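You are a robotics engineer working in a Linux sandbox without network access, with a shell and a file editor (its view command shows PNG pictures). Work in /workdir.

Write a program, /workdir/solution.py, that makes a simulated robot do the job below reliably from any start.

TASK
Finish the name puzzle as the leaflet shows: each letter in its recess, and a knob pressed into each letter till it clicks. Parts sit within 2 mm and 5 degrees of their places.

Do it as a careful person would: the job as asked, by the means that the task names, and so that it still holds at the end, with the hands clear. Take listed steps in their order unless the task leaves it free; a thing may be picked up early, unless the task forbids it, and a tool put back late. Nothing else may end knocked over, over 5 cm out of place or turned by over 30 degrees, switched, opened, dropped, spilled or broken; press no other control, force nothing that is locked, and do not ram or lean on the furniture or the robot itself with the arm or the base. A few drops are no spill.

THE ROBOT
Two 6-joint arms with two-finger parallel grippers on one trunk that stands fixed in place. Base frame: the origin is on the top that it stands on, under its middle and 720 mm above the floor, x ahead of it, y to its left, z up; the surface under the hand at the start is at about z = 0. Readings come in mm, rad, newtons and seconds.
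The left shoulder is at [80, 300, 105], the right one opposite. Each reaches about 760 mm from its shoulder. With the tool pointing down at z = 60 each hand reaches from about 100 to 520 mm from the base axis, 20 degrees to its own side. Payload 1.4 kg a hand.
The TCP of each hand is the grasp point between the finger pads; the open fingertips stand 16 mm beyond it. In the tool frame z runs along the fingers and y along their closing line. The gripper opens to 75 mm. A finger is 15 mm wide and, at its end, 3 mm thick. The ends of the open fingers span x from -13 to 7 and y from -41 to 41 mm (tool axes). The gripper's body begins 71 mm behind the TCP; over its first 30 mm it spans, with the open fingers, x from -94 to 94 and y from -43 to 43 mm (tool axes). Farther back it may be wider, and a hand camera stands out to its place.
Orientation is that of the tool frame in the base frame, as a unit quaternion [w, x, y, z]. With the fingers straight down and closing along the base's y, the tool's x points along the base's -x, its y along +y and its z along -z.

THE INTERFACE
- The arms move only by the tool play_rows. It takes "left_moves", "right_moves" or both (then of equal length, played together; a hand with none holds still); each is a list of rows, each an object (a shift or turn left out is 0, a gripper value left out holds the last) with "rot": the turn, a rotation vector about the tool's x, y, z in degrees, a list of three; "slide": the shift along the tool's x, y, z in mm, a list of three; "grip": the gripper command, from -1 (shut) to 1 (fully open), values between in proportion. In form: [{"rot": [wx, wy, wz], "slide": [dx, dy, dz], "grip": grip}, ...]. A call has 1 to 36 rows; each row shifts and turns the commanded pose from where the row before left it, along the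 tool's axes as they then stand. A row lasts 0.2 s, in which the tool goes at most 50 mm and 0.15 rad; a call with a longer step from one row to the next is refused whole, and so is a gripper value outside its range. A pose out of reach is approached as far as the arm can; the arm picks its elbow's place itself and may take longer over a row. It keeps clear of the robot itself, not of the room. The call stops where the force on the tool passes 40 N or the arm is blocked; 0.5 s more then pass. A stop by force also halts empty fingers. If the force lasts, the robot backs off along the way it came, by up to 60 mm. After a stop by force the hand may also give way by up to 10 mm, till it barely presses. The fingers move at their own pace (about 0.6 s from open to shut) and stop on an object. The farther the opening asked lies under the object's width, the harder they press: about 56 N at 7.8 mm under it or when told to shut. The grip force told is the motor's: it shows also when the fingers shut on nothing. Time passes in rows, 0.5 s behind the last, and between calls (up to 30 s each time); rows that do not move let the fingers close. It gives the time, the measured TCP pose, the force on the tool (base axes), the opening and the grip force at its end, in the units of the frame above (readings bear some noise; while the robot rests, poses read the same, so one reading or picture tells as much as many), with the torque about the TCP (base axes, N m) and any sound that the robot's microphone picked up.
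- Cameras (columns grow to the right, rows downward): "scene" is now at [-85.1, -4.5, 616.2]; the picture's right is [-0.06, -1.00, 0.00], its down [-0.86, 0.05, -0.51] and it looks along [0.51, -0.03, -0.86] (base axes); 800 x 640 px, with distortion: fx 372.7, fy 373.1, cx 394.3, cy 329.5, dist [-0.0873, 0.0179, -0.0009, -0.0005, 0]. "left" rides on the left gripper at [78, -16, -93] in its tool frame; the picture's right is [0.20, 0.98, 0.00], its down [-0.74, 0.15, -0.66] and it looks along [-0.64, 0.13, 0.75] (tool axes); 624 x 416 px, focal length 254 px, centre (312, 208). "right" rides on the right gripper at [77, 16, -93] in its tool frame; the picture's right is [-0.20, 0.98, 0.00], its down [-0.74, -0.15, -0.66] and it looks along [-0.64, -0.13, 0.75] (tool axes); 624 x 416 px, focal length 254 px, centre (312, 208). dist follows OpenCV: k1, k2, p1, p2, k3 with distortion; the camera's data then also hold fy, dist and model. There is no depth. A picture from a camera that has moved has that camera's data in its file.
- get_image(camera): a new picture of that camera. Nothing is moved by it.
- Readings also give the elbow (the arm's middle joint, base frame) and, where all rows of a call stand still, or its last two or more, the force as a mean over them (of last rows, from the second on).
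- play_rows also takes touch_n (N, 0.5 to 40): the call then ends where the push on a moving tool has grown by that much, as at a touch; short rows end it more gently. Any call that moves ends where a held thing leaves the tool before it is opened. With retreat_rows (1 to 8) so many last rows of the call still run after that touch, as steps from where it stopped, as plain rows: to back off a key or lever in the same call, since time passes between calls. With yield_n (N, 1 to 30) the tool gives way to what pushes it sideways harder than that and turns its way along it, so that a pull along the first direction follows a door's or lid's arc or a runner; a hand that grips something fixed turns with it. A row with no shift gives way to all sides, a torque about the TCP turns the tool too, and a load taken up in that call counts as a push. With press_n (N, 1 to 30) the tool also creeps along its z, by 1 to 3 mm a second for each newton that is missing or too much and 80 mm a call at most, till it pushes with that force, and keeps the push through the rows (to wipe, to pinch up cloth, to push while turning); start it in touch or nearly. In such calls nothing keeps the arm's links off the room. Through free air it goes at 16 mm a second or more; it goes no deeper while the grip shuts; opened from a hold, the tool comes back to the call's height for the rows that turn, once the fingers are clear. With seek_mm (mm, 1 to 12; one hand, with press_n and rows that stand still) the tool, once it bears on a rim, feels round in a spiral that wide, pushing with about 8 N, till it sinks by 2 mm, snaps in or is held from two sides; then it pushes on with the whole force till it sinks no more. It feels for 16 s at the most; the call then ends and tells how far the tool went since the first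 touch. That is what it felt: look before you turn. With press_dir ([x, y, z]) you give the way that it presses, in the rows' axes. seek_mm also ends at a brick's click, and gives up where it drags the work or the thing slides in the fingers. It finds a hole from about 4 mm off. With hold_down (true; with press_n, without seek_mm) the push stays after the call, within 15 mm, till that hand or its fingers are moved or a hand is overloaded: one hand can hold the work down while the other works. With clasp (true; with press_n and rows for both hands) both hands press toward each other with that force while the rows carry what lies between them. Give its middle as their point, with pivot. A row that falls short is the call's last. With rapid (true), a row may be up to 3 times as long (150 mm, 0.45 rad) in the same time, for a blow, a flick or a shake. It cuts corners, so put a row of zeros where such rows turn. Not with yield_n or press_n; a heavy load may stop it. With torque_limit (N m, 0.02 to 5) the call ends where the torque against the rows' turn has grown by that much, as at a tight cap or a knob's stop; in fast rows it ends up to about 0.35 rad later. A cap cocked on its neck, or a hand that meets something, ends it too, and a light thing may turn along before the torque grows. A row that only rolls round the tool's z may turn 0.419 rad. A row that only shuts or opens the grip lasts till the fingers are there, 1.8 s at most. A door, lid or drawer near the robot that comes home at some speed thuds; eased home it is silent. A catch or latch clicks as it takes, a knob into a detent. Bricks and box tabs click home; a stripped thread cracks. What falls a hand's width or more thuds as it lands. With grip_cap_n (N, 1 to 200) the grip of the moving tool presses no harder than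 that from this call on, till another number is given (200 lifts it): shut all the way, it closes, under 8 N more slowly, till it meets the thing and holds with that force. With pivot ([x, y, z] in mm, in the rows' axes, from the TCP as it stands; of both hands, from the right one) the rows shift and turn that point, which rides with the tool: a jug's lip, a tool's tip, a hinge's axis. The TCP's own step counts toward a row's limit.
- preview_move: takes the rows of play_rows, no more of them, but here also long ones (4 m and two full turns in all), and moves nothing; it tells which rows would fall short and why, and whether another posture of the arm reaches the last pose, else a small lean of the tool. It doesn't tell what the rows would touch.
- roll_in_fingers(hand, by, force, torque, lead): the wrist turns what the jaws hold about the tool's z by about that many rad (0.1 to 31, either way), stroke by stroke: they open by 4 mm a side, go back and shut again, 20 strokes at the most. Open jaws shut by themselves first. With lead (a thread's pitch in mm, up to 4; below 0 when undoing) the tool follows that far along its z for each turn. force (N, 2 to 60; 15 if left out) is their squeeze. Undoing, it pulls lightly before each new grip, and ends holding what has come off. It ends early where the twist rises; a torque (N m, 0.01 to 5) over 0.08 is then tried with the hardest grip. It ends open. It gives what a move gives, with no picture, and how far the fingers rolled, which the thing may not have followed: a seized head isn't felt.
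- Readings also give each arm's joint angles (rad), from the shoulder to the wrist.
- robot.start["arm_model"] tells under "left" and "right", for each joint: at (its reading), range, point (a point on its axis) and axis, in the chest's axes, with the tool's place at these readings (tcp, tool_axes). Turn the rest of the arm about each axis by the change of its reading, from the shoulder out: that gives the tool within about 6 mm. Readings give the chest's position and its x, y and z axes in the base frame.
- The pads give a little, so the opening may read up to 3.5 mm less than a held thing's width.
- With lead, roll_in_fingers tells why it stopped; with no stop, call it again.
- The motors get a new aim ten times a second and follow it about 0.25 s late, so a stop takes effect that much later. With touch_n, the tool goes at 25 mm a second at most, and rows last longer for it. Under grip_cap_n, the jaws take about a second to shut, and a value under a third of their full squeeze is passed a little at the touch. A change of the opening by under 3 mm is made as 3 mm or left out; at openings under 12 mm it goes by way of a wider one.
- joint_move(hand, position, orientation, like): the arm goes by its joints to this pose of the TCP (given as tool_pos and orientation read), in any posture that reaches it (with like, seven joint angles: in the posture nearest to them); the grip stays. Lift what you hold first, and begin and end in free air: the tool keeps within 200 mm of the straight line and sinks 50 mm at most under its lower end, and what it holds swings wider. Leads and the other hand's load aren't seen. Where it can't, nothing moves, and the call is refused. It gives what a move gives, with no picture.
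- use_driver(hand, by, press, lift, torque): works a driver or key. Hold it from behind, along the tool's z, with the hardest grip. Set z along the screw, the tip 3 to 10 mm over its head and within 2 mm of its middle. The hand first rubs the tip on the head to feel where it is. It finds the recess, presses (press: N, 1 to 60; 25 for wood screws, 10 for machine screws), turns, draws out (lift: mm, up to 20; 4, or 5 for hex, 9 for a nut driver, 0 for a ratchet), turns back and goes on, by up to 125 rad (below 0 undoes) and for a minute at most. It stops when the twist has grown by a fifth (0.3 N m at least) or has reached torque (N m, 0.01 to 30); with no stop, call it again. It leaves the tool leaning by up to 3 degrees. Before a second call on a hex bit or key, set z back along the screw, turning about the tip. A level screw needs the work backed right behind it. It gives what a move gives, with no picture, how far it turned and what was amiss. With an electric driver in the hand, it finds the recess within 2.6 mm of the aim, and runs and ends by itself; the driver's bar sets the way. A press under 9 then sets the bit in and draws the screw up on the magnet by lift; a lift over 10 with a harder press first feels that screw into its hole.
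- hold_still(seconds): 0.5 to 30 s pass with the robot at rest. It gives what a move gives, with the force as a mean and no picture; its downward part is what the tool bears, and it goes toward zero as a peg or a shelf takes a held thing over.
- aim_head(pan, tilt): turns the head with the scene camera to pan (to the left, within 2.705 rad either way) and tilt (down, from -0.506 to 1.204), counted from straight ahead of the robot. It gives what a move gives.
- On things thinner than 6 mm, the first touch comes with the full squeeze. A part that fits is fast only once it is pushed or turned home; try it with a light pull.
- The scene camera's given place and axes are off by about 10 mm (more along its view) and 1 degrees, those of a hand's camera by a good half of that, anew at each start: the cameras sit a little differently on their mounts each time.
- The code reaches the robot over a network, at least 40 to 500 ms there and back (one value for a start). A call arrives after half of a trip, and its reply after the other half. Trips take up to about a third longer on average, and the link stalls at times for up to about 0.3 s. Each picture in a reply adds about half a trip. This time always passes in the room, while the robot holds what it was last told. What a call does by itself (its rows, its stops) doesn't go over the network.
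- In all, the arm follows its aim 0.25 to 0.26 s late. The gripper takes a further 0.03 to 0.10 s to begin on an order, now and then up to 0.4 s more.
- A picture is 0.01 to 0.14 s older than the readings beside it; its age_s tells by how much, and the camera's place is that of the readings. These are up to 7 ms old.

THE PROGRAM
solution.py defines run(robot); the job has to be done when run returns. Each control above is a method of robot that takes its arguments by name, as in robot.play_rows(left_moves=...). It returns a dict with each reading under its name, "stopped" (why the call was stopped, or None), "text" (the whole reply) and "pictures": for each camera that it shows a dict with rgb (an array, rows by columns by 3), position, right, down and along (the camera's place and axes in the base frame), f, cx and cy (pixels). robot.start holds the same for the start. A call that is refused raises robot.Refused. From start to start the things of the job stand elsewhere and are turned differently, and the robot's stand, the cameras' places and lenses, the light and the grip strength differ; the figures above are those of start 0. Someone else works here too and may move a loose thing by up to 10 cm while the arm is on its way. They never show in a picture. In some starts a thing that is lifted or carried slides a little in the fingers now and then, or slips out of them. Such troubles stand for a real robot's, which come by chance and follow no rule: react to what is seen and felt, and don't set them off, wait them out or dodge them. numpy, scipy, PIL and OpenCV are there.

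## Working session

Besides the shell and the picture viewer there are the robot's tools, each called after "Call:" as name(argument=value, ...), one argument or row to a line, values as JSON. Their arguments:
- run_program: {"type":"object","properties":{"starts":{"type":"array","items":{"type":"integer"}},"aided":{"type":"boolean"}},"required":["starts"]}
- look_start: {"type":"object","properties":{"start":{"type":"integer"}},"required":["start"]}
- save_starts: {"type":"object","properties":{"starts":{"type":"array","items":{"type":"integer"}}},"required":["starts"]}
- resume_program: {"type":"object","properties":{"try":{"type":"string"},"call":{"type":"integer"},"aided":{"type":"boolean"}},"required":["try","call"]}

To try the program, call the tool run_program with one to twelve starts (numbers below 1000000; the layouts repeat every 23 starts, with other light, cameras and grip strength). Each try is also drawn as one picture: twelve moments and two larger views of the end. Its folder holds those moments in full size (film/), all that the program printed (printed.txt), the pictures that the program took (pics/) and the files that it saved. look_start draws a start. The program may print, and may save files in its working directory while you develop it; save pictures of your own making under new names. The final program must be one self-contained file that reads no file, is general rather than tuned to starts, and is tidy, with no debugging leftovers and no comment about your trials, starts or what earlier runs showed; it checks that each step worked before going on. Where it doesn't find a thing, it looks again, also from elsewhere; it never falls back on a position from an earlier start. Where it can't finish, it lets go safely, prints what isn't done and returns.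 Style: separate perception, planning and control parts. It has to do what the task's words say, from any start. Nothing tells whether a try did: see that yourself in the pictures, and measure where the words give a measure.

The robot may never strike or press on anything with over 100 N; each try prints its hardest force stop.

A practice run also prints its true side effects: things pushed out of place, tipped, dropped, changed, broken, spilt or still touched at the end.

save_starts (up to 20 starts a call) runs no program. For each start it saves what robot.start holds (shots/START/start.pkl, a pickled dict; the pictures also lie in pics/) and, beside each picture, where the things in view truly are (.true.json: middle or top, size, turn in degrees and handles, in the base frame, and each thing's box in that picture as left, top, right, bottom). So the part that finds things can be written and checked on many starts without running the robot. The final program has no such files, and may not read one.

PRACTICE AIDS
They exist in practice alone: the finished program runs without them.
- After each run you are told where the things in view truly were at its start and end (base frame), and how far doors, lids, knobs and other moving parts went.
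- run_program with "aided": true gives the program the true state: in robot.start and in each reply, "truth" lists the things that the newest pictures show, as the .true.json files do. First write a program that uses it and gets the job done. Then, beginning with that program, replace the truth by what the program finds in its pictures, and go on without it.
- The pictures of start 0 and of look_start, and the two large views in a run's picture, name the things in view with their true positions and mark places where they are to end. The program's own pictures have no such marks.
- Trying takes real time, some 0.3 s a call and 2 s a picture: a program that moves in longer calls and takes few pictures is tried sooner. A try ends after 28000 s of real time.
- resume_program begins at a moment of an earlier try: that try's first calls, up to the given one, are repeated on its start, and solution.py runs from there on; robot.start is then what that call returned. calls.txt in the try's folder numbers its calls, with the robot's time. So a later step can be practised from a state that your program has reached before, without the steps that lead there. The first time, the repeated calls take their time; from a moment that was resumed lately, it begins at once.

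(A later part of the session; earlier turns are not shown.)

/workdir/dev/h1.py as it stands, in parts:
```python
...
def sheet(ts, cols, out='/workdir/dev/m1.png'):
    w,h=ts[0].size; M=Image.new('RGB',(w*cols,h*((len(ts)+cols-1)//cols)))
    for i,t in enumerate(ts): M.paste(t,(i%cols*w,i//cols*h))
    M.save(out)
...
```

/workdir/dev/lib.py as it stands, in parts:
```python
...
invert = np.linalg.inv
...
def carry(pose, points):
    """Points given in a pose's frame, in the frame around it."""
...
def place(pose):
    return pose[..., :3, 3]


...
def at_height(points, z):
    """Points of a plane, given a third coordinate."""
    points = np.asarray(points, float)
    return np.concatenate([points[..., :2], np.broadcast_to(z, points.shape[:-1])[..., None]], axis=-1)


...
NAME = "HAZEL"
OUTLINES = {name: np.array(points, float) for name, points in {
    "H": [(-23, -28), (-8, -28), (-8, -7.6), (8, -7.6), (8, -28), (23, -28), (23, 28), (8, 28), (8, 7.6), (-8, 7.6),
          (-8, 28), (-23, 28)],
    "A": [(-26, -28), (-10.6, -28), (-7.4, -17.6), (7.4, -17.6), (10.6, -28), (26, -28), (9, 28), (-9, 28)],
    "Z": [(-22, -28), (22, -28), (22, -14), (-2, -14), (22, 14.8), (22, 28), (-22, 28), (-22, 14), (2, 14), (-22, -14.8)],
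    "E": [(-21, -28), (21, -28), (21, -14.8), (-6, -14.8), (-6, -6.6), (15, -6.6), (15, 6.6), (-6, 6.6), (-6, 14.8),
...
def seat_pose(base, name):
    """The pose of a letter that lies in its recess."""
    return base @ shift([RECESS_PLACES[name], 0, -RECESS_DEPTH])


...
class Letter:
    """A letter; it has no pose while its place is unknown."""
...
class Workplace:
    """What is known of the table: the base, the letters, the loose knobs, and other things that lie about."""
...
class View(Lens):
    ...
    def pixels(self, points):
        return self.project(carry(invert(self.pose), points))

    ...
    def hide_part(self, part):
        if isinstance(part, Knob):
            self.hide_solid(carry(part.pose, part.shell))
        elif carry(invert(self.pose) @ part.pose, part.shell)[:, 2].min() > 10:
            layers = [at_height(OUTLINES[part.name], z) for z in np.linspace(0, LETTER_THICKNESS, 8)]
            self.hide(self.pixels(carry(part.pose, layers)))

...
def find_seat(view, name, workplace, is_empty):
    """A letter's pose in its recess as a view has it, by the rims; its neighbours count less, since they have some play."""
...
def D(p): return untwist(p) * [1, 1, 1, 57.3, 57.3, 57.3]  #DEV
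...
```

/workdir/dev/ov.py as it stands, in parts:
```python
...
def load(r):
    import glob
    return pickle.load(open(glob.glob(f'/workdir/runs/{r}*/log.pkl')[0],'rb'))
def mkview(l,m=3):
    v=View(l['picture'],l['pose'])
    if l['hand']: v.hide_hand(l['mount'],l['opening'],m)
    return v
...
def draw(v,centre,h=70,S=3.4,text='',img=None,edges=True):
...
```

```bash
cd /workdir && grep "^\[1[789]\]\|^\[2[0-1]\]" runs/026_start52/trace.txt | sed 's/  */ /g' | cut -c1-140 | head -120; cat dev/h1.py | head -30
```

```text
[17] held 0.79 74 [-0.18 0.03 -1.05 0.56 -0.67 0.19]
[17] held 0.80 75 [-0.14 0.05 -1.08 0.79 -0.64 0.28]
[18] held 0.83 79 [-0.26 -0.01 0.78 -0.03 0.3 -0.11]
[18] held 0.83 78 [-0.29 -0.01 0.82 -0.02 0.3 -0.1 ]
[18] seat 0.95 310 [-0.4 0.8 0.37 0.05 -0.07 0.04]
[18] aim [-3.02 1.09 34.24] depth 0.00
[18] lower -5.00 [-0.91 3.27 -9.83] [-0.16 -0.21 -0.15]
[18] lower -5.37 [-0.84 2.06 -9.46] [-0.25 -0.21 -0.17]
[18] lower 0.00 [-0.15 3.29 -8.64] [-0.06 -0.19 -0.7 ]
[18] lower 0.00 [ 0.43 1.59 -7.72] [-0.13 -0.46 -0.55]
[18] lower 0.00 [ 0.78 0.5 -5.64] [-0.12 -0.17 -0.2 ]
[18] lower 0.00 [ 0.35 0.73 -5.06] [-0.13 -0.11 -0.2 ]
[18] lower 0.33 [ 0.2 -0.19 -4.59] [-0.12 -0.05 -0.03]
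[18] lower 0.97 [-0.36 -0.25 -4.43] [-0.13 0.07 -0.02]
[18] lower 1.27 [-0.9 -0.52 -3.93] [-0.14 0.13 -0.01]
[18] lower 1.99 [-0.86 -0.85 -3.85] [-0.14 0.19 0.05]
[18] lower 2.79 [-0.79 -1.14 -3.66] [-0.15 0.19 0.01]
[18] lower 3.98 [-0.84 -1.28 -3.67] [-0.15 0.31 0.07]
[18] lower 5.21 [-0.52 -0.19 -3.46] [0.12 0.22 0.29]
[18] lower 7.63 [-0.4 0.03 -3.37] [0.01 0.1 0.31]
[18] lower 10.03 [-0.4 0.04 -3.27] [0.01 0.1 0.34]
[18] left -0.60
[18] lower -5.00 [-1.97 -0.77 -5.05] [0.18 0.3 0.49]
[18] lower -3.50 [-1.98 1.07 -6.05] [0.14 0.47 0.45]
[18] lower -2.09 [-2.39 1.53 -6.65] [ 0.09 0.7 -0.22]
[18] lower -0.93 [-1.86 0.38 -7.51] [0.01 0.7 0.19]
[18] lower 0.94 [-0.67 0.64 -7.6 ] [0.01 0.52 0.01]
[18] lower 3.02 [-0.53 0.56 -7.69] [0.04 0.4 0.1 ]
[18] lower 0.00 [ 1.54 0.48 -6.1 ] [ 0.07 0.11 -0.05]
[18] lower 1.11 [ 1.71 0.64 -5.48] [ 0.06 0.04 -0.19]
[18] lower 0.00 [ 1.66 0.14 -4.59] [ 0.1 -0.19 -0.02]
[18] lower 0.00 [ 0.58 -0.27 -3.26] [ 0.1 -0.09 -0.02]
[18] lower 0.00 [-1.06 -0.17 -1.56] [ 0.1 -0.07 -0.02]
[18] lower 0.00 [-0.79 -0.06 -0.68] [ 0.11 -0.12 -0.02]
[19] held 0.90 86 [ 0.14 -0.09 -0.43 -0.32 -0.59 0.06]
[19] held 0.89 85 [ 0.14 -0.1 -0.43 -0.38 -0.6 0.06]
[19] seat 0.83 211 [ 0.15 0.34 0.44 0.04 -0.13 -0.01]
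[19] aim [0.59 0.76 3.86] depth 0.37
[19] lower -5.00 [-0.6 -0.77 -8.11] [0.54 0.48 0.03]
[19] lower -5.15 [-0.72 -1.72 -7.86] [0.16 0.44 0.29]
[19] lower 0.00 [-0.36 -1.33 -7.25] [0.16 0.21 0.09]
[19] lower -0.02 [-0.25 -1.14 -7.22] [0.16 0.21 0.14]
[19] lower 0.06 [-0.26 -1.44 -7.3 ] [0.16 0.21 0.14]
[19] lower 0.05 [-0.13 -0.49 -7.3 ] [0.16 0.15 0.01]
[19] lower 0.00 [ 0.72 -0.73 -5.26] [ 0.09 -0.31 0.03]
[19] lower 0.01 [ 0.7 -0.45 -5.27] [ 0.09 -0.3 0.03]
[19] lower -0.01 [ 0.27 -0. -4.98] [ 0.07 -0.19 -0.04]
[19] lower 0.73 [ 0.2 -0.09 -4.92] [ 0.07 -0.18 -0.04]
[19] lower 1.44 [-0.65 0.04 -4.83] [ 0.05 -0.01 -0.05]
[19] lower 0.00 [ 0.2 0.12 -4.12] [ 0.07 -0.24 -0.07]
[19] lower 0.69 [ 0.21 0.23 -4.01] [ 0.07 -0.24 -0.09]
[19] lower 1.52 [-0.09 -0.95 -4.04] [ 0.02 -0.01 0.22]
[19] lower 1.79 [-0.08 -0.38 -4.24] [ 0.01 -0.01 0.03]
[19] lower 2.70 [ 0.02 -0.19 -4.24] [ 0.01 -0.01 0.03]
[19] lower 3.84 [ 0.02 0.04 -4.04] [ 0.05 -0. -0.1 ]
[19] lower 5.67 [ 0.14 0.19 -3.95] [ 0. -0.07 -0.12]
[19] lower 7.57 [ 0.12 0.26 -3.84] [-0.01 0.05 -0.14]
[19] lower 9.47 [ 0.13 0.36 -3.74] [-0.01 0.05 -0.17]
[19] left 0.08
[19] lower -5.00 [ 0.56 -1.5 -3.78] [0.05 0.12 0.21]
[19] lower -4.02 [ 0.45 -1.15 -4. ] [0.16 0.14 0.3 ]
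[19] lower -2.18 [-0.13 -0.3 -4.32] [0.12 0.27 0.11]
[19] lower 0.16 [-0.38 -0.36 -4.66] [0.12 0.49 0.4 ]
[19] lower 1.69 [-0.26 -0.57 -4.19] [0.02 0.35 0.31]
[19] lower 3.21 [-0.53 0.08 -3.71] [0.01 0.29 0.06]
[19] lower 4.69 [-1.93 -0.04 -3.33] [0. 0.37 0.07]
[19] lower 0.00 [-1.53 0.08 -2.82] [0.02 0.37 0.21]
[19] lower 0.00 [ 0.1 -0.82 -1.44] [-0.01 0.18 0.02]
[19] lower 0.58 [ 0.44 -0.24 -1.22] [ 0.03 0.18 -0.04]
[19] lower 0.90 [ 0.58 0.09 -0.74] [ 0.04 0.01 -0.18]
[20] held 0.85 82 [ 0.09 0.01 -0.07 0.08 0.07 0.09]
[20] held 0.86 83 [ 0.09 0.01 -0.07 0.12 0.07 0.11]
[20] seat 0.83 216 [ 0.5 -0. 0.36 0.05 -0.16 -0.04]
[20] aim [-0.37 0.21 3.98] depth 0.16
[20] lower -5.00 [ 0.37 -0.21 -8.23] [ 0.01 -0.16 -0.21]
[20] lower 0.00 [-0.67 -0.3 -6.2 ] [-0. -0.16 -0.13]
[20] lower 0.47 [-0.65 -0.1 -6.15] [-0.01 -0.14 -0.19]
[20] lower 0.00 [ 0.18 0.14 -4.74] [-0.01 -0.2 -0.21]
[20] lower 0.32 [ 0.24 0.39 -4.26] [-0.01 -0.2 0.15]
[20] lower 1.13 [ 0.24 0.47 -4.27] [-0.01 -0.2 0.16]
[20] lower 1.68 [-0.01 -0.55 -4.07] [-0. -0.08 0.39]
[20] lower 2.54 [ 0.2 0.18 -4.16] [-0.02 -0.08 0.23]
[20] lower 3.71 [ 0.2 0.21 -4.06] [-0.02 -0.08 0.11]
[20] lower 5.46 [ 0.2 0.24 -3.96] [-0.02 -0.08 0.12]
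[20] lower 7.37 [ 0.24 0.42 -3.87] [-0.02 -0.2 -0.02]
[20] lower 9.25 [ 0.23 0.52 -3.75] [ 0.07 -0.02 -0.07]
[20] left -0.19
[20] lower -5.00 [-1.01 -0.98 -3.99] [ 0.01 -0.19 0. ]
[20] lower -3.24 [-1.23 -0.15 -4.57] [ 0.07 0.15 -0.13]
[20] lower -1.10 [-1.24 -0.01 -4.92] [ 0.07 0.13 -0.22]
[20] lower 0.45 [-0.12 -0.03 -4.57] [ 0.08 0.01 -0.26]
[20] lower 1.57 [ 0.95 0.64 -3.69] [ 0.08 -0.21 -0.5 ]
[20] lower 0.00 [ 0.61 -0.7 -2.46] [-0.04 0.14 -0.06]
[20] lower 0.73 [-0.31 0.73 -1.96] [-0.08 0.34 -0.33]
[20] lower 1.68 [-1.82 0.01 -1.93] [-0.1 0.64 -0.25]
[20] lower 0.00 [1.51 0.52 0.09] [ 0.06 0.11 -0.16]
[20] lower -0.10 [ 1.52 -0.28 0.2 ] [-0.03 0.04 0.08]
[20] lower -0.00 [ 1.51 -0.42 0.1 ] [-0.03 0.04 0.11]
[20] lower 0.00 [ 1.67 -0.13 1.37] [ 0. -0.3 0.11]
[20] lower -0.10 [ 0.52 -1.08 1.47] [ 0. -0.24 0.19]
[20] lower -0.21 [0.29 0.34 1.58] [ 0.11 -0.35 0.09]
[21] held 0.83 79 [-0.03 0.06 -0.02 0.12 0.03 -0.06]
[21] held 0.85 81 [-0.02 0.06 -0.04 0.16 0.03 -0.04]
[21] seat 0.82 203 [ 0.73 0.54 0.34 0.08 -0.03 -0.08]
[21] aim [-0.43 -0.17 1.46] depth 0.11
[21] lower -5.00 [-0.87 0.17 -5.71] [-0.12 -0.3 0.11]
[21] lower -4.82 [-0.74 -0.02 -5.71] [-0.13 -0.37 0.23]
[21] lower -4.33 [-2.28 0.36 -5.78] [-0.09 0.15 -0.03]
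[21] lower -4.37 [-2.29 0.23 -5.75] [-0.07 0.08 0.11]
[21] lower 0.00 [-0.63 0.46 -5.14] [-0.06 -0.15 -0.05]
[21] lower 0.00 [ 1.12 0.04 -4.41] [-0.04 -0.27 0.1 ]
[21] lower -0.12 [ 1.16 0.17 -4.29] [-0.04 -0.27 0.1 ]
[21] lower -0.22 [ 1.06 -0.13 -4.2 ] [-0.03 -0.33 0.13]
[21] lower 0.09 [-0.36 -0.92 -4.51] [-0.04 -0.05 0.26]
[21] lower 0.38 [-1.85 -0.38 -4.78] [-0.11 0.57 0.36]
[21] lower -0.04 [-1.55 -0.02 -4.35] [-0.12 0.47 -0.16]
[21] lower -0.04 [-1.62 0.75 -4.35] [ 0.26 0.42 -0.23]
[21] lower 0.04 [-1.51 -0.1 -4.43] [0.16 0.56 0.11]
[21] lower 0.18 [-0.61 -0.54 -4.58] [0.06 0.51 0.21]
[21] lower 0.45 [-0.5 -0.63 -4.54] [0.06 0.42 0.1 ]
import sys; sys.path.insert(0,'/workdir/dev')
from lib import *
from PIL import Image, ImageDraw
def tile(l, poses, S=8, h=36, cols=((0,255,0),(255,0,255),(0,160,255)), centre=None):
    v=View(l['picture'], l['pose']); c=np.round(v.pixels(carry(l['tool'],[2,0,18]) if centre is None else centre)).astype(int)
    im=Image.fromarray(l['picture']['rgb']).crop((c[0]-h,c[1]-h,c[0]+h,c[1]+h)).resize((2*h*S,2*h*S),Image.BICUBIC); d=ImageDraw.Draw(im)
    for p,col in zip(poses,cols):
        px=v.pixels(carry(p,knob_outline(carry(invert(p),v.eye))[0]))
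        for x,y in (px-c+h+0.5)*S: d.ellipse((x-1.5,y-1.5,x+1.5,y+1.5),fill=col)
    return im
def sheet(ts, cols, out='/workdir/dev/m1.png'):
    w,h=ts[0].size; M=Image.new('RGB',(w*cols,h*((len(ts)+cols-1)//cols)))
    for i,t in enumerate(ts): M.paste(t,(i%cols*w,i//cols*h))
    M.save(out)
if __name__=='__main__':
    L=pickle.load(open(sys.argv[1]+'/log.pkl','rb'))['views']
    sheet([tile(L[i],[L[i]['knob']] if 'knob' in L[i] else [],6) for i in map(int,sys.argv[2:])],4)
```

```bash
cd /workdir && cat > dev/u4.py <<'EOF'
from ov import *
# u4.py run idx... : held letter + seat overlay, enlarged
G=load(sys.argv[1]); ims=[]
for k in map(int,sys.argv[2:]):
    l=G['views'][k]; v=mkview(l); name,pose=l['letter']
    W=Workplace(G['base'])
    for n in NAME[:NAME.index(name)]: W.letters[n].seated=True; W.letters[n].pose=seat_pose(W.base,n)
    v2=mkview(l); v2.hide_part(Letter(name,pose))
    seat=find_seat(v2,name,W,True)
    h=95;S=3.7
    im=draw(v,place(pose),h,S,text=str(k),edges=True); d=ImageDraw.Draw(im); c=np.round(v.pixels(place(pose))).astype(int)
    def poly(P,col): d.polygon([tuple(p) for p in (v.pixels(P)-c+h+0.5)*S],outline=col)
    if len(ims)%2==0:
        poly(carry(pose,at_height(OUTLINES[name],14.1)),(255,255,0)); poly(carry(pose,at_height(OUTLINES[name],0.5)),(0,255,255))
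    print(k,D(invert(seat)@pose))
    ims.append(im)
sheet(ims,2)
EOF
python dev/u4.py 026_start52 19 20 21 22
```

```text
19 [-0.2  -0.22  8.07 -0.16  0.02 -0.21]
20 [ 0.16 -0.33  5.6  -0.3  -0.13  0.1 ]
21 [ 0.68 -0.47  6.29 -0.08  0.18 -0.05]
22 [-0.26 -0.39  6.28 -0.29 -0.   -0.1 ]
```

View /workdir/dev/m1.png

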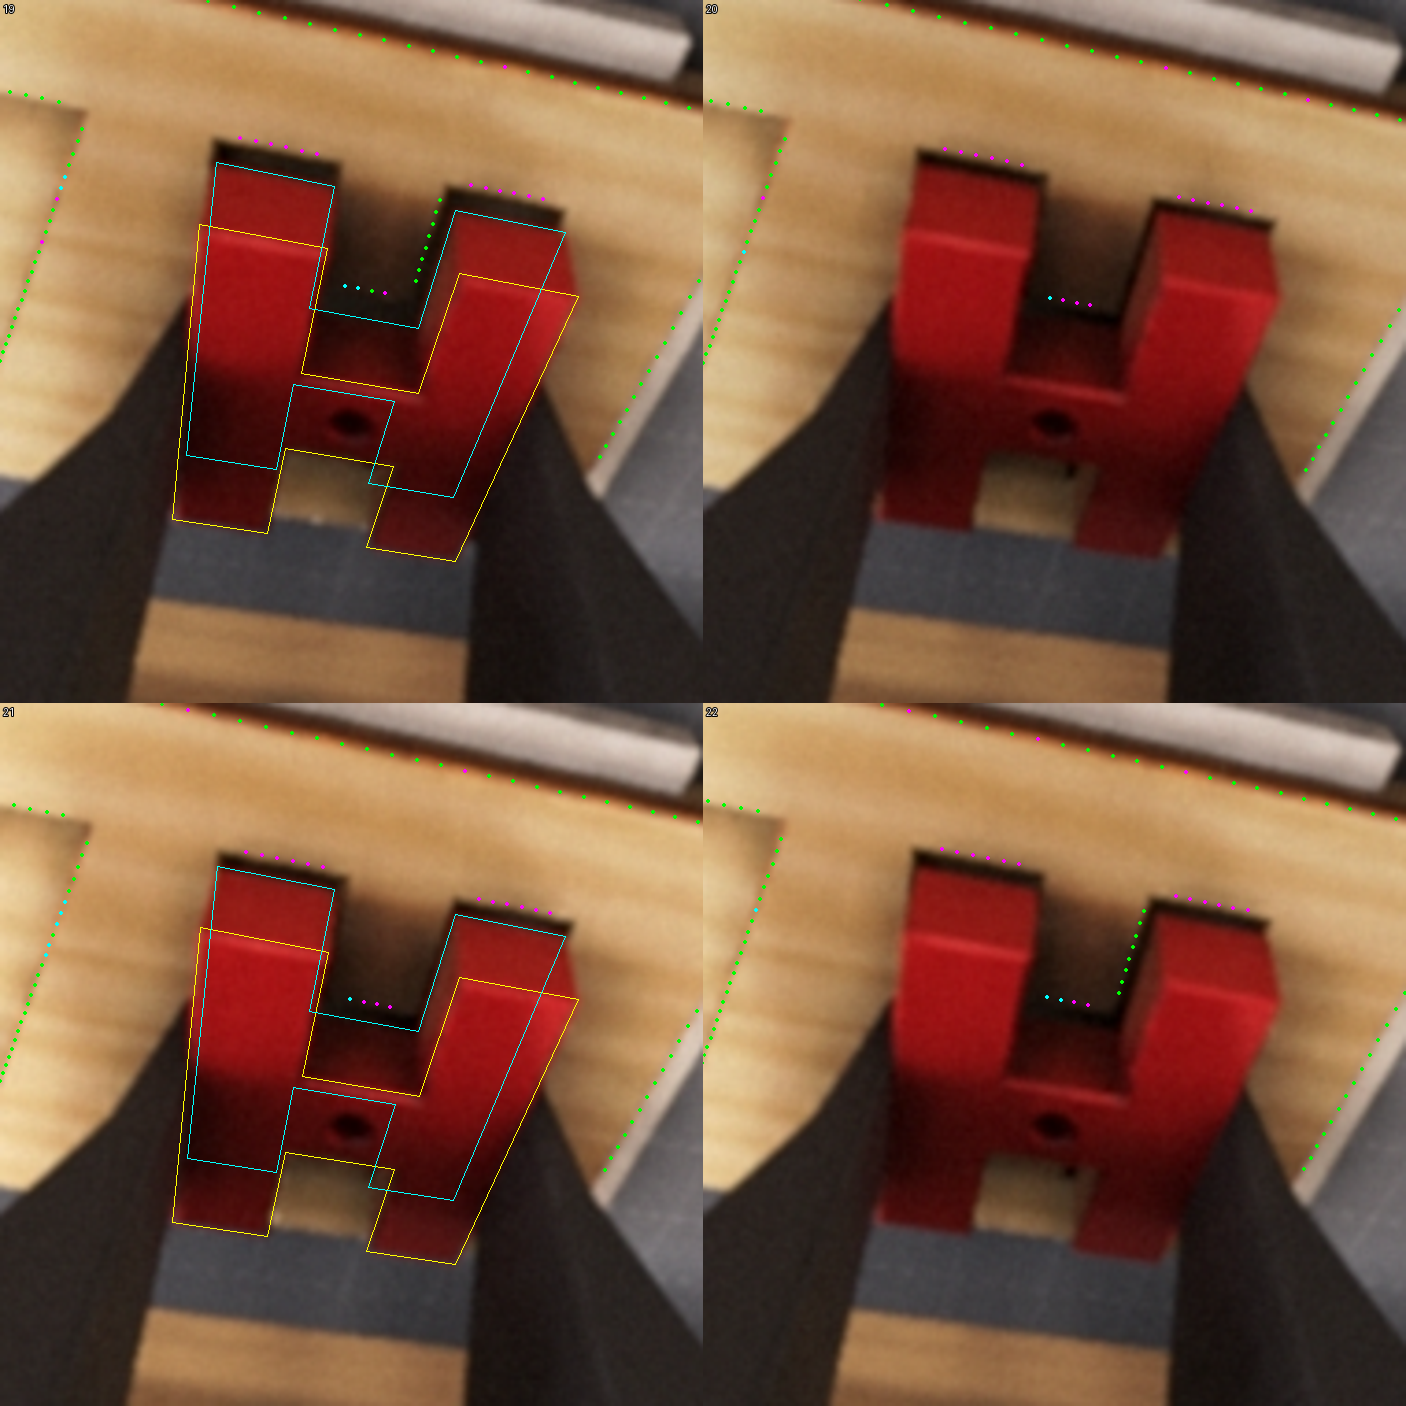

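```bash
cd /workdir && cat dev/src/30_perception.py
```

```text
# ======================================================================================
# Perception: pictures, and fitting a model's edges to them
# ======================================================================================


def blurred(image, sigma):
    return cv2.GaussianBlur(image, (0, 0), sigma)


def fill(image, polygon, value=1):
    """Paint a polygon whose corners need not be whole pixels."""
    cv2.fillPoly(image, [np.round(np.clip(polygon, -9999, 9999) * 16).astype(np.int32)], value, shift=4)


def lookup(image, pixels):
    """The picture's values between its pixels."""
    if image.ndim == 3:
        return np.stack([lookup(image[..., channel], pixels) for channel in range(image.shape[2])], axis=-1)
    return map_coordinates(image, [pixels[..., 1], pixels[..., 0]], order=1, mode="nearest")


def stated_pose(picture):
    """The camera's pose as its picture states it."""
    pose = shift(picture["position"])
    pose[:3, :3] = Rotation.from_matrix(np.c_[picture["right"], picture["down"], picture["along"]]).as_matrix()
    return pose


class Lens:
    """Turns points of a camera's frame into pixels, and knows which pixels are hidden."""

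    def __init__(self, picture):
        self.focal = np.array([picture["f"], picture.get("fy", picture["f"])])
        self.centre = np.array([picture["cx"], picture["cy"]], float)
        self.distortion = np.array(picture.get("dist", np.zeros(5)), float)
        self.hidden = np.zeros(picture["rgb"].shape[:2], np.uint8)

    def project(self, points):
        x, y = np.moveaxis(points[..., :2] / np.maximum(points[..., 2:], 1.0), -1, 0)
        if self.distortion.any():
            k1, k2, p1, p2, k3 = self.distortion
            square = np.minimum(x * x + y * y, 2.5)
            gain = 1 + square * (k1 + square * (k2 + square * k3))
            x, y = (x * gain + 2 * p1 * x * y + p2 * (square + 2 * x * x),
                    y * gain + 2 * p2 * x * y + p1 * (square + 2 * y * y))
        return np.stack([x, y], axis=-1) * self.focal + self.centre

    def shows(self, pixels, border=4):
        size = np.array(self.hidden.shape[::-1])
        whole = np.clip(np.round(pixels), 0, size - 1).astype(int)
        inside = np.all((pixels >= border) & (pixels < size - border), axis=-1)
        return inside & (self.hidden[whole[..., 1], whole[..., 0]] == 0)

    def hide(self, outlines, margin=3):
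        """Mark what lies within some outlines in the picture, or near them."""
        covered = np.zeros_like(self.hidden)
        for outline in outlines:
            fill(covered, outline)
        self.hidden |= cv2.dilate(covered, cv2.getStructuringElement(cv2.MORPH_ELLIPSE, (2 * margin + 1,) * 2))

    def hide_hand(self, mount, opening, margin=3):
        """Mark what the fingers and the gripper's body cover."""
        outer, pad = FINGER_OUTER_EDGE, FINGER_PAD_EDGE
        root = np.array([(7.6, 28, -62), (7.6, 2, -62), (-80, 2, -62)])
        pieces = [finger_points(np.vstack(piece), side, opening) for side in (-1, 1)
                  for piece in ((outer[:2], pad), (outer[1:], pad[2:], [(7, 0.8, -11)], root))]
        pieces.append(np.array([(x, y, z) for x in (7.6, -80) for y in (-60, 60) for z in (-61, -90)]))
        self.hidden[:] = 0
        self.hide([hull(self.project(carry(invert(mount), piece))) for piece in pieces], margin)


class View(Lens):
    """A picture with the pose of its camera."""

    def __init__(self, picture, pose):
        super().__init__(picture)
        self.rgb = picture["rgb"].astype(np.float32)
        self.smooth = blurred(self.rgb, 0.7)
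        self.move_to(pose)

    def move_to(self, pose):
        self.pose, self.eye = pose, place(pose)

    def without(self, parts):
        """The same view with some parts marked as hidden."""
        view = copy.copy(self)
        view.hidden = self.hidden.copy()
        for part in parts:
            view.hide_part(part)
        return view

    def pixels(self, points):
        return self.project(carry(invert(self.pose), points))

    def sees(self, points):
        return self.shows(self.pixels(points))

    def hide_solid(self, points):
        """Mark what a convex thing covers."""
        local = carry(invert(self.pose), points)
        if local[:, 2].min() > 10:
            self.hide([hull(self.project(local))])

    def hide_part(self, part):
        if isinstance(part, Knob):
            self.hide_solid(carry(part.pose, part.shell))
        elif carry(invert(self.pose) @ part.pose, part.shell)[:, 2].min() > 10:
            layers = [at_height(OUTLINES[part.name], z) for z in np.linspace(0, LETTER_THICKNESS, 8)]
            self.hide(self.pixels(carry(part.pose, layers)))

    def hide_knobs(self, workplace):
        """Mark the knobs that stand in letters."""
        for letter in workplace.letters.values():
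            if letter.has_knob and letter.pose is not None:
                self.hide_part(Knob(standing_knob(letter.mouth)))

    def hide_things(self, workplace, base_too=True):
        """Mark what is no loose knob: letters, stands, the arms' feet, clutter and, unless told not to, the base."""
        self.hide_knobs(workplace)
        for letter in workplace.letters.values():
            if letter.pose is not None and not letter.seated:
                self.hide_solid(carry(letter.pose, letter.shell))
            elif letter.pose is not None and base_too:
                self.hide_part(letter)
        outlines = [workplace.on_table(stand + STAND_OUTLINE) for stand in STAND_PLACES]
        outlines += [arm_foot(hand)[:2] + FOOT_PLATE for hand in HANDS] + workplace.clutter
        if base_too:
            outlines += [workplace.on_table(rectangle(u, u + 45, -48, 48)) for u in np.linspace(-177, 132, 8)]
        for outline in outlines:
            self.hide_solid(np.vstack([at_height(outline, BOARD_TOP), at_height(outline, STAND_TOP)]))

    def scale(self, point):
        """Pixels for each mm at a point."""
        return self.focal[0] / max(carry(invert(self.pose), point)[2], 1.0)

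    def on_plane(self, pixels, z):
        """Where the rays of pixels meet a level plane; for a lens without distortion."""
        rays = at_height((pixels - self.centre) / self.focal, 1.0) @ self.pose[:3, :3].T
        return self.eye + rays * ((z - self.eye[2]) / np.minimum(rays[..., 2], -1e-6))[..., None]

    def flattened(self, image, frame, half_size, cell=1.0):
        """An image redrawn in the xy plane of a frame, and where it is to be seen."""
        xs, ys = (np.arange(-half, half + cell / 2, cell) for half in half_size)
        pixels = self.pixels(carry(frame, at_height(np.dstack(np.meshgrid(xs, ys)), 0))).astype(np.float32)
        return cv2.remap(image, pixels, None, cv2.INTER_LINEAR, borderMode=cv2.BORDER_REPLICATE), self.shows(pixels)

    def colour(self, name, hue_slack=0.0):
        """How much richer in a letter's hue each pixel is than the background; glare and shade change that little."""
        low, high, least, most = COLOURS[name]
        hue, saturation, value = cv2.split(cv2.cvtColor(self.smooth / 255, cv2.COLOR_RGB2HSV))
        off_hue = np.abs((hue - (low + high) / 2 + 180) % 360 - 180) - (high - low) / 2
        richness = saturation * np.sqrt(value)
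        background = richness[(off_hue < 12) & (richness < most) & (value > 0.3)]
        level = max(np.percentile(background, 70) if background.size > 3000 else 0, least)
        return np.clip(0.5 + (hue_slack - off_hue) / 6, 0, 1) * np.clip((richness - level - 0.03) / (0.6 * level + 0.12), 0, 1)

    def edge_normals(self, pose, points, along, outward):
        """Pixels of edge points, and the edges' normals there on their outward side."""
        pixels = self.pixels(carry(pose, points))
        normals = unit(self.pixels(carry(pose, points + 0.1 * along)) - pixels)[:, ::-1] * [1, -1]
        towards = self.pixels(carry(pose, points + 0.1 * outward)) - pixels
        return pixels, normals * np.sign((normals * towards).sum(1))[:, None]


def slopes(image, pixels, normals, reach):
    """The image's slope across edges, at steps of half a pixel within a reach of them."""
    steps = np.arange(-reach, reach + 0.1, 0.5)
    line = pixels[:, None] + steps[:, None] * normals[:, None]
    sideways = (normals[:, ::-1] * [1, -1])[:, None] * 0.8
    return np.gradient(sum(lookup(image, line + k * sideways) for k in (-1, 0, 1)) / 3, 0.5, axis=1)


def strongest(response):
    """Offsets and heights of the peaks in rows of responses that were taken by slopes()."""
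    rows = np.arange(len(response))
    best = np.clip(response.argmax(1), 1, response.shape[1] - 2)
    before, peak, after = (response[rows, best + k] for k in (-1, 0, 1))
    fraction = np.clip(0.5 * (before - after) / np.minimum(before - 2 * peak + after, -1e-9), -1, 1)
    return (best + fraction - (response.shape[1] - 1) / 2) / 2, peak


@dataclass
class Edges:
    """Model points, and how far along its normal the picture's edge lies from each."""
    points: np.ndarray
    normals: np.ndarray
    offsets: np.ndarray
    found: np.ndarray
    on_outline: np.ndarray

    def picked(self, frame, stride=1):
        """Every so many of the points, in a frame around their own."""
        return [column[::stride] for column in (carry(frame, self.points), self.normals, self.offsets, self.found, self.on_outline)]


@dataclass
class Fit:
    """A fitted pose; support is the share of the edge points in sight that agree with it."""
    pose: np.ndarray
    information: np.ndarray
    support: float
    count: int


def trust(shifts, turns):
    """The information matrix of a pose that is known within so many mm and rad."""
    return np.diag(1 / np.r_[np.broadcast_to(shifts, 3), np.broadcast_to(turns, 3)] ** 2)


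def trust_moved(information, relative):
    """A frame's information matrix, for a frame that stands at a pose relative to it."""
    rotation, adjoint = relative[:3, :3], np.zeros((6, 6))
    adjoint[:3, :3] = adjoint[3:, 3:] = rotation
    adjoint[:3, 3:] = np.cross(np.eye(3), place(relative)) @ rotation
    return adjoint.T @ information @ adjoint


def fit_pose(view, pose, measure, reaches, prior, expected=None):
    """Move a pose until the model's edges lie on the picture's, searching ever closer.

    measure(pose, reach) gives the Edges.  The prior holds the pose near the expected one.
    Blur makes outlines look wider or narrower; that is fitted along with the pose.
    """
    expected = pose if expected is None else expected
    weights_of_prior = np.zeros((7, 7))
    weights_of_prior[:6, :6], weights_of_prior[6, 6] = prior, 1 / 0.3 ** 2
    for reach in reaches:
        edges = measure(pose, reach)
        if edges.found.sum() < 8:
            return Fit(pose, np.zeros((6, 6)), 0.0, 0)
        pixels = view.pixels(carry(pose, edges.points))
        moved = [view.pixels(carry(pose @ twist(step), edges.points)) for step in 1e-4 * np.eye(6)]
        jacobian = np.c_[((np.array(moved) - pixels) * edges.normals).sum(2).T / 1e-4, edges.on_outline]
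        drift = np.r_[untwist(invert(expected) @ pose), 0]
        errors, noise = edges.offsets, max(0.7, reach / 3)
        for _ in range(5):
            weights = edges.found / (1 + (errors / max(0.4, reach / 4)) ** 2) / noise ** 2
            information = jacobian.T @ (jacobian * weights[:, None])
            step = np.linalg.solve(information + weights_of_prior,
                                   jacobian.T @ (weights * edges.offsets) - weights_of_prior @ drift)
            errors = edges.offsets - jacobian @ step
        pose = pose @ twist(step[:6])
    agree = edges.found & (np.abs(errors) < 0.8)
    return Fit(pose, information[:6, :6], agree.mean(), int(agree.sum()))


# ======================================================================================
# Perception: the fingers and the base, and the calibration that they give
# ======================================================================================


def finger_edges(opening):
    """Points on the open fingers' outlines, with the edges' directions and outward sides."""
    outer, pad = FINGER_OUTER_EDGE, FINGER_PAD_EDGE
    end = (outer[0] + pad[0]) / 2
    pieces = [(outer[0], outer[1], np.linspace(0.08, 0.92, 10), Y), (outer[1], outer[2], np.linspace(0.08, 0.85, 10), Y),
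              (pad[1], pad[2], np.linspace(0.05, 0.6, 10), -Y), (pad[0], pad[1], (0.35, 0.65), -Y),
              (end - Y / 2, end + Y / 2, (0.3, 0.5, 0.7), Z)]
    rows = np.array([(a + share * (b - a), unit(b - a), outward) for a, b, shares, outward in pieces for share in shares])
    return [np.vstack([finger_points(rows[:, k], side, opening * (k == 0)) for side in (-1, 1)]) for k in range(3)]


def find_mount(pictures, stated_mount, opening):
    """The camera's pose on the tool, from the outlines of the open fingers."""
    view = View(pictures[0], np.eye(4))
    brightness = np.mean([blurred(picture["rgb"].max(2).astype(np.float32), 0.8) for picture in pictures], axis=0)
    soft = np.log(blurred(brightness, 1.5) + 15)
    gradient = np.dstack(np.gradient(soft)[::-1])
    points, along, outward = finger_edges(opening)
    tool = invert(stated_mount)
    normals = view.edge_normals(tool, points, along, outward)[1]
    across = np.arange(-16, 17, 1.5)
    trials = shift(list(itertools.product(across, across, np.arange(-24, 25, 4)))) @ tool
    scores = np.clip((lookup(gradient, view.project(carry(trials, points))) * normals).sum(2), -0.12, 0.12).sum(1)

    def measure(pose, reach):
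        pixels, normals = view.edge_normals(pose, points, along, outward)
        offsets, peaks = strongest(slopes(brightness, pixels, normals, reach))
        return Edges(points, normals, offsets, peaks > 3, np.zeros(len(points)))
    fit = fit_pose(view, trials[scores.argmax()], measure, (5, 3, 2, 2), trust(20, 0.008))
    return invert(fit.pose) if fit.support > 0.6 else None


def find_base_roughly(view):
    """The base in a wide view: a bright strip with the darker board all round it."""
    brightness = np.log(view.smooth[..., 0] + 20)
    template = np.full((70, 200), -1.0, np.float32)
    template[12:58, 12:188] = 1
    template -= template.mean()
    best = (0.45, None)
    for angle in np.arange(-24, 25, 3) * DEG:
        frame = shift([280, 0, BASE_TOP]) @ turn(Z, angle - np.pi / 2)
        flat, seen = view.flattened(brightness, frame, (700, 200), 2.0)
        flat[~seen] = np.median(flat[seen])
        _, score, _, corner = cv2.minMaxLoc(cv2.matchTemplate(flat, template, cv2.TM_CCOEFF_NORMED))
        if score > best[0]:
            best = (score, frame @ shift([2 * corner[0] + 199 - 700, 2 * corner[1] + 69 - 200, 0]))
    return best[1]


def recess_walls(names, eye):
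    """Tops, feet and directions of the recesses' walls that an eye sees, in the base's frame."""
    rows = []
    for name in names:
        rim = grown(OUTLINES[name], RECESS_RIM) + [RECESS_PLACES[name], 0]
        points, along, normals = along_sides(rim, 2.0, 3.0)
        feet = at_height(points - RECESS_CHAMFER * normals, -RECESS_DEPTH)
        facing = ((eye[:2] - points) * normals).sum(1) < -0.05 * eye[2]
        free = depth_in(rim, feet + (eye - feet) * RECESS_DEPTH / (eye[2] + RECESS_DEPTH)) > 0.9
        rows.append(np.stack([at_height(points, -SHADE_DEPTH), feet - SHADE_DEPTH * Z, at_height(along, 0)])[:, facing & free])
    return np.concatenate(rows, axis=1)


def recess_edges(view, names, base, reach):
    """Look for the dark walls of empty recesses."""
    tops, feet, along = recess_walls(names, carry(invert(base), view.eye))
    shown = view.sees(carry(base, tops)) & view.sees(carry(base, feet))
    tops, feet, along = tops[shown], feet[shown], along[shown]
    middles = (tops + feet) / 2
    pixels, normals = view.edge_normals(base, middles, along, feet - tops)
    half = np.maximum(((view.pixels(carry(base, feet)) - pixels) * normals).sum(1), 1)[:, None] * normals
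    blue = view.smooth[..., 2]
    offsets, peaks = strongest(slopes(blue, pixels + half, normals, reach) - slopes(blue, pixels - half, normals, reach))
    return Edges(middles, normals, offsets, peaks > 10, np.zeros(len(middles)))


def rim_edges(view, names, base, reach):
    """Look for the rims of the base and of empty recesses, where the light wood ends."""
    eye = carry(invert(base), view.eye)
    outer = along_sides(grown(BASE_OUTLINE, -0.4), 3.0, 12.0)
    inner = [along_sides(grown(OUTLINES[name], RECESS_RIM + 0.1) + [RECESS_PLACES[name], 0], 2.0, 3.0) * [[[1]], [[1]], [[-1]]]
             for name in names]
    points, along, outward = at_height(np.concatenate([outer, *inner], axis=1), 0)
    steepness = ((eye - points) * outward).sum(1) / eye[2]
    on_board = (np.arange(len(points)) < outer.shape[1]) & (steepness < 0.05)  # there the board shows right behind the rim
    points = points - SHADE_DEPTH * Z + 0.5 * outward * on_board[:, None]
    keep = view.sees(carry(base, points)) & (length(points - eye) < 260) & (steepness > -0.9) & ~(on_board & (steepness > -0.1))
    pixels, normals = view.edge_normals(base, points[keep], along[keep], outward[keep])
    tints = np.where(on_board[keep, None, None], [1, 0, -1], [0.5, 0.5, 0])
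    offsets, peaks = strongest(-(slopes(view.smooth, pixels, normals, reach) * tints).sum(2))
    return Edges(points[keep], normals, offsets, peaks > 4, np.ones(keep.sum()))


def fit_empty_base(view, base, reaches, prior, expected=None):
    return fit_pose(view, base, lambda pose, reach: recess_edges(view, NAME, pose, reach), reaches, prior, expected)


def find_base(view, guess):
    """The empty base in a hand camera's view, from a guess that may be some centimetres off."""
    flat, seen = view.flattened(np.log(view.rgb[..., 2] + 20), guess, (240, 110))
    lines = blurred(np.minimum(cv2.morphologyEx(flat, cv2.MORPH_BLACKHAT, np.ones((9, 9))), 0.8) * seen, 2).astype(np.float32)
    tops, feet, _ = recess_walls(NAME, carry(invert(guess), view.eye))
    best = (-1.0, guess)
    for angle, size in itertools.product(np.arange(-9, 9.1, 1.5) * DEG, (0.92, 0.96, 1.0, 1.04, 1.08)):
        cells = np.round(carry(turn(Z, angle), (tops + feet) / 2)[:, :2] * size + [180, 60]).astype(int)
        template = np.zeros((121, 361), np.float32)
        template[np.clip(cells[:, 1], 0, 120), np.clip(cells[:, 0], 0, 360)] = 1
        _, score, _, corner = cv2.minMaxLoc(cv2.matchTemplate(lines, template, cv2.TM_CCORR))
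        if score > best[0]:
            pose = guess @ shift([corner[0] - 60, corner[1] - 50, 0]) @ turn(Z, angle)
            pose[:3, 3] = view.eye + (place(pose) - view.eye) / size
            best = (score, pose)
    return fit_empty_base(view, best[1], (12, 8, 5, 3, 2, 2), trust(60, 0.2))


def scene_correction(view, base, rough_base):
    """What to apply to the scene camera's stated pose, so that it sees the base where it is."""
    prior = trust_moved(trust(10, 0.02), invert(view.pose) @ base)
    fit = fit_empty_base(view, rough_base, (4, 3, 2, 2), prior, base)
    return base @ invert(fit.pose if fit.support > 0.6 else rough_base)


class Calibration:
    """Fits both arms' chains, together with the base's pose, to sightings of the base."""
    SPREAD = np.r_[Chain.SPREAD.ravel(), Chain.SPREAD.ravel(), 15.0, 15.0, 0.04]

    def __init__(self, chains, rough_base):
        self.chains = chains
        self.base = self.rough_base = rough_base
        self.scaled = np.zeros(len(self.SPREAD))
        self.sightings = {chain: [] for chain in chains}

    def add(self, chain, readings, trend, tool_on_base, information):
        """Note where a tool stood in the base's frame at these joint readings."""
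        covariance = 2 * invert(information + trust(100, 1)) + invert(trust(0.45, 0.0018))
        self.sightings[chain].append((readings, trend, tool_on_base, np.linalg.cholesky(invert(covariance)).T))

    def residuals(self, scaled):
        *terms, x, y, angle = scaled * self.SPREAD
        self.base = self.rough_base @ shift([x, y, 0]) @ turn(Z, angle)
        errors = [scaled]
        for chain, own in zip(self.chains, np.reshape(terms, (2, -1, 6))):
            chain.set_terms(Chain.USUAL + own)
            if self.sightings[chain]:
                readings, trends, tools, weights = map(np.array, zip(*self.sightings[chain]))
                model = chain.tool(readings + chain.error(readings, trends))
                errors.append((weights @ untwist(invert(self.base @ tools) @ model)[..., None]).ravel())
        return np.concatenate(errors)

    def solve(self):
        self.scaled = least_squares(self.residuals, self.scaled, loss="soft_l1", f_scale=2.5, ftol=1e-4).x
        self.residuals(self.scaled)
```

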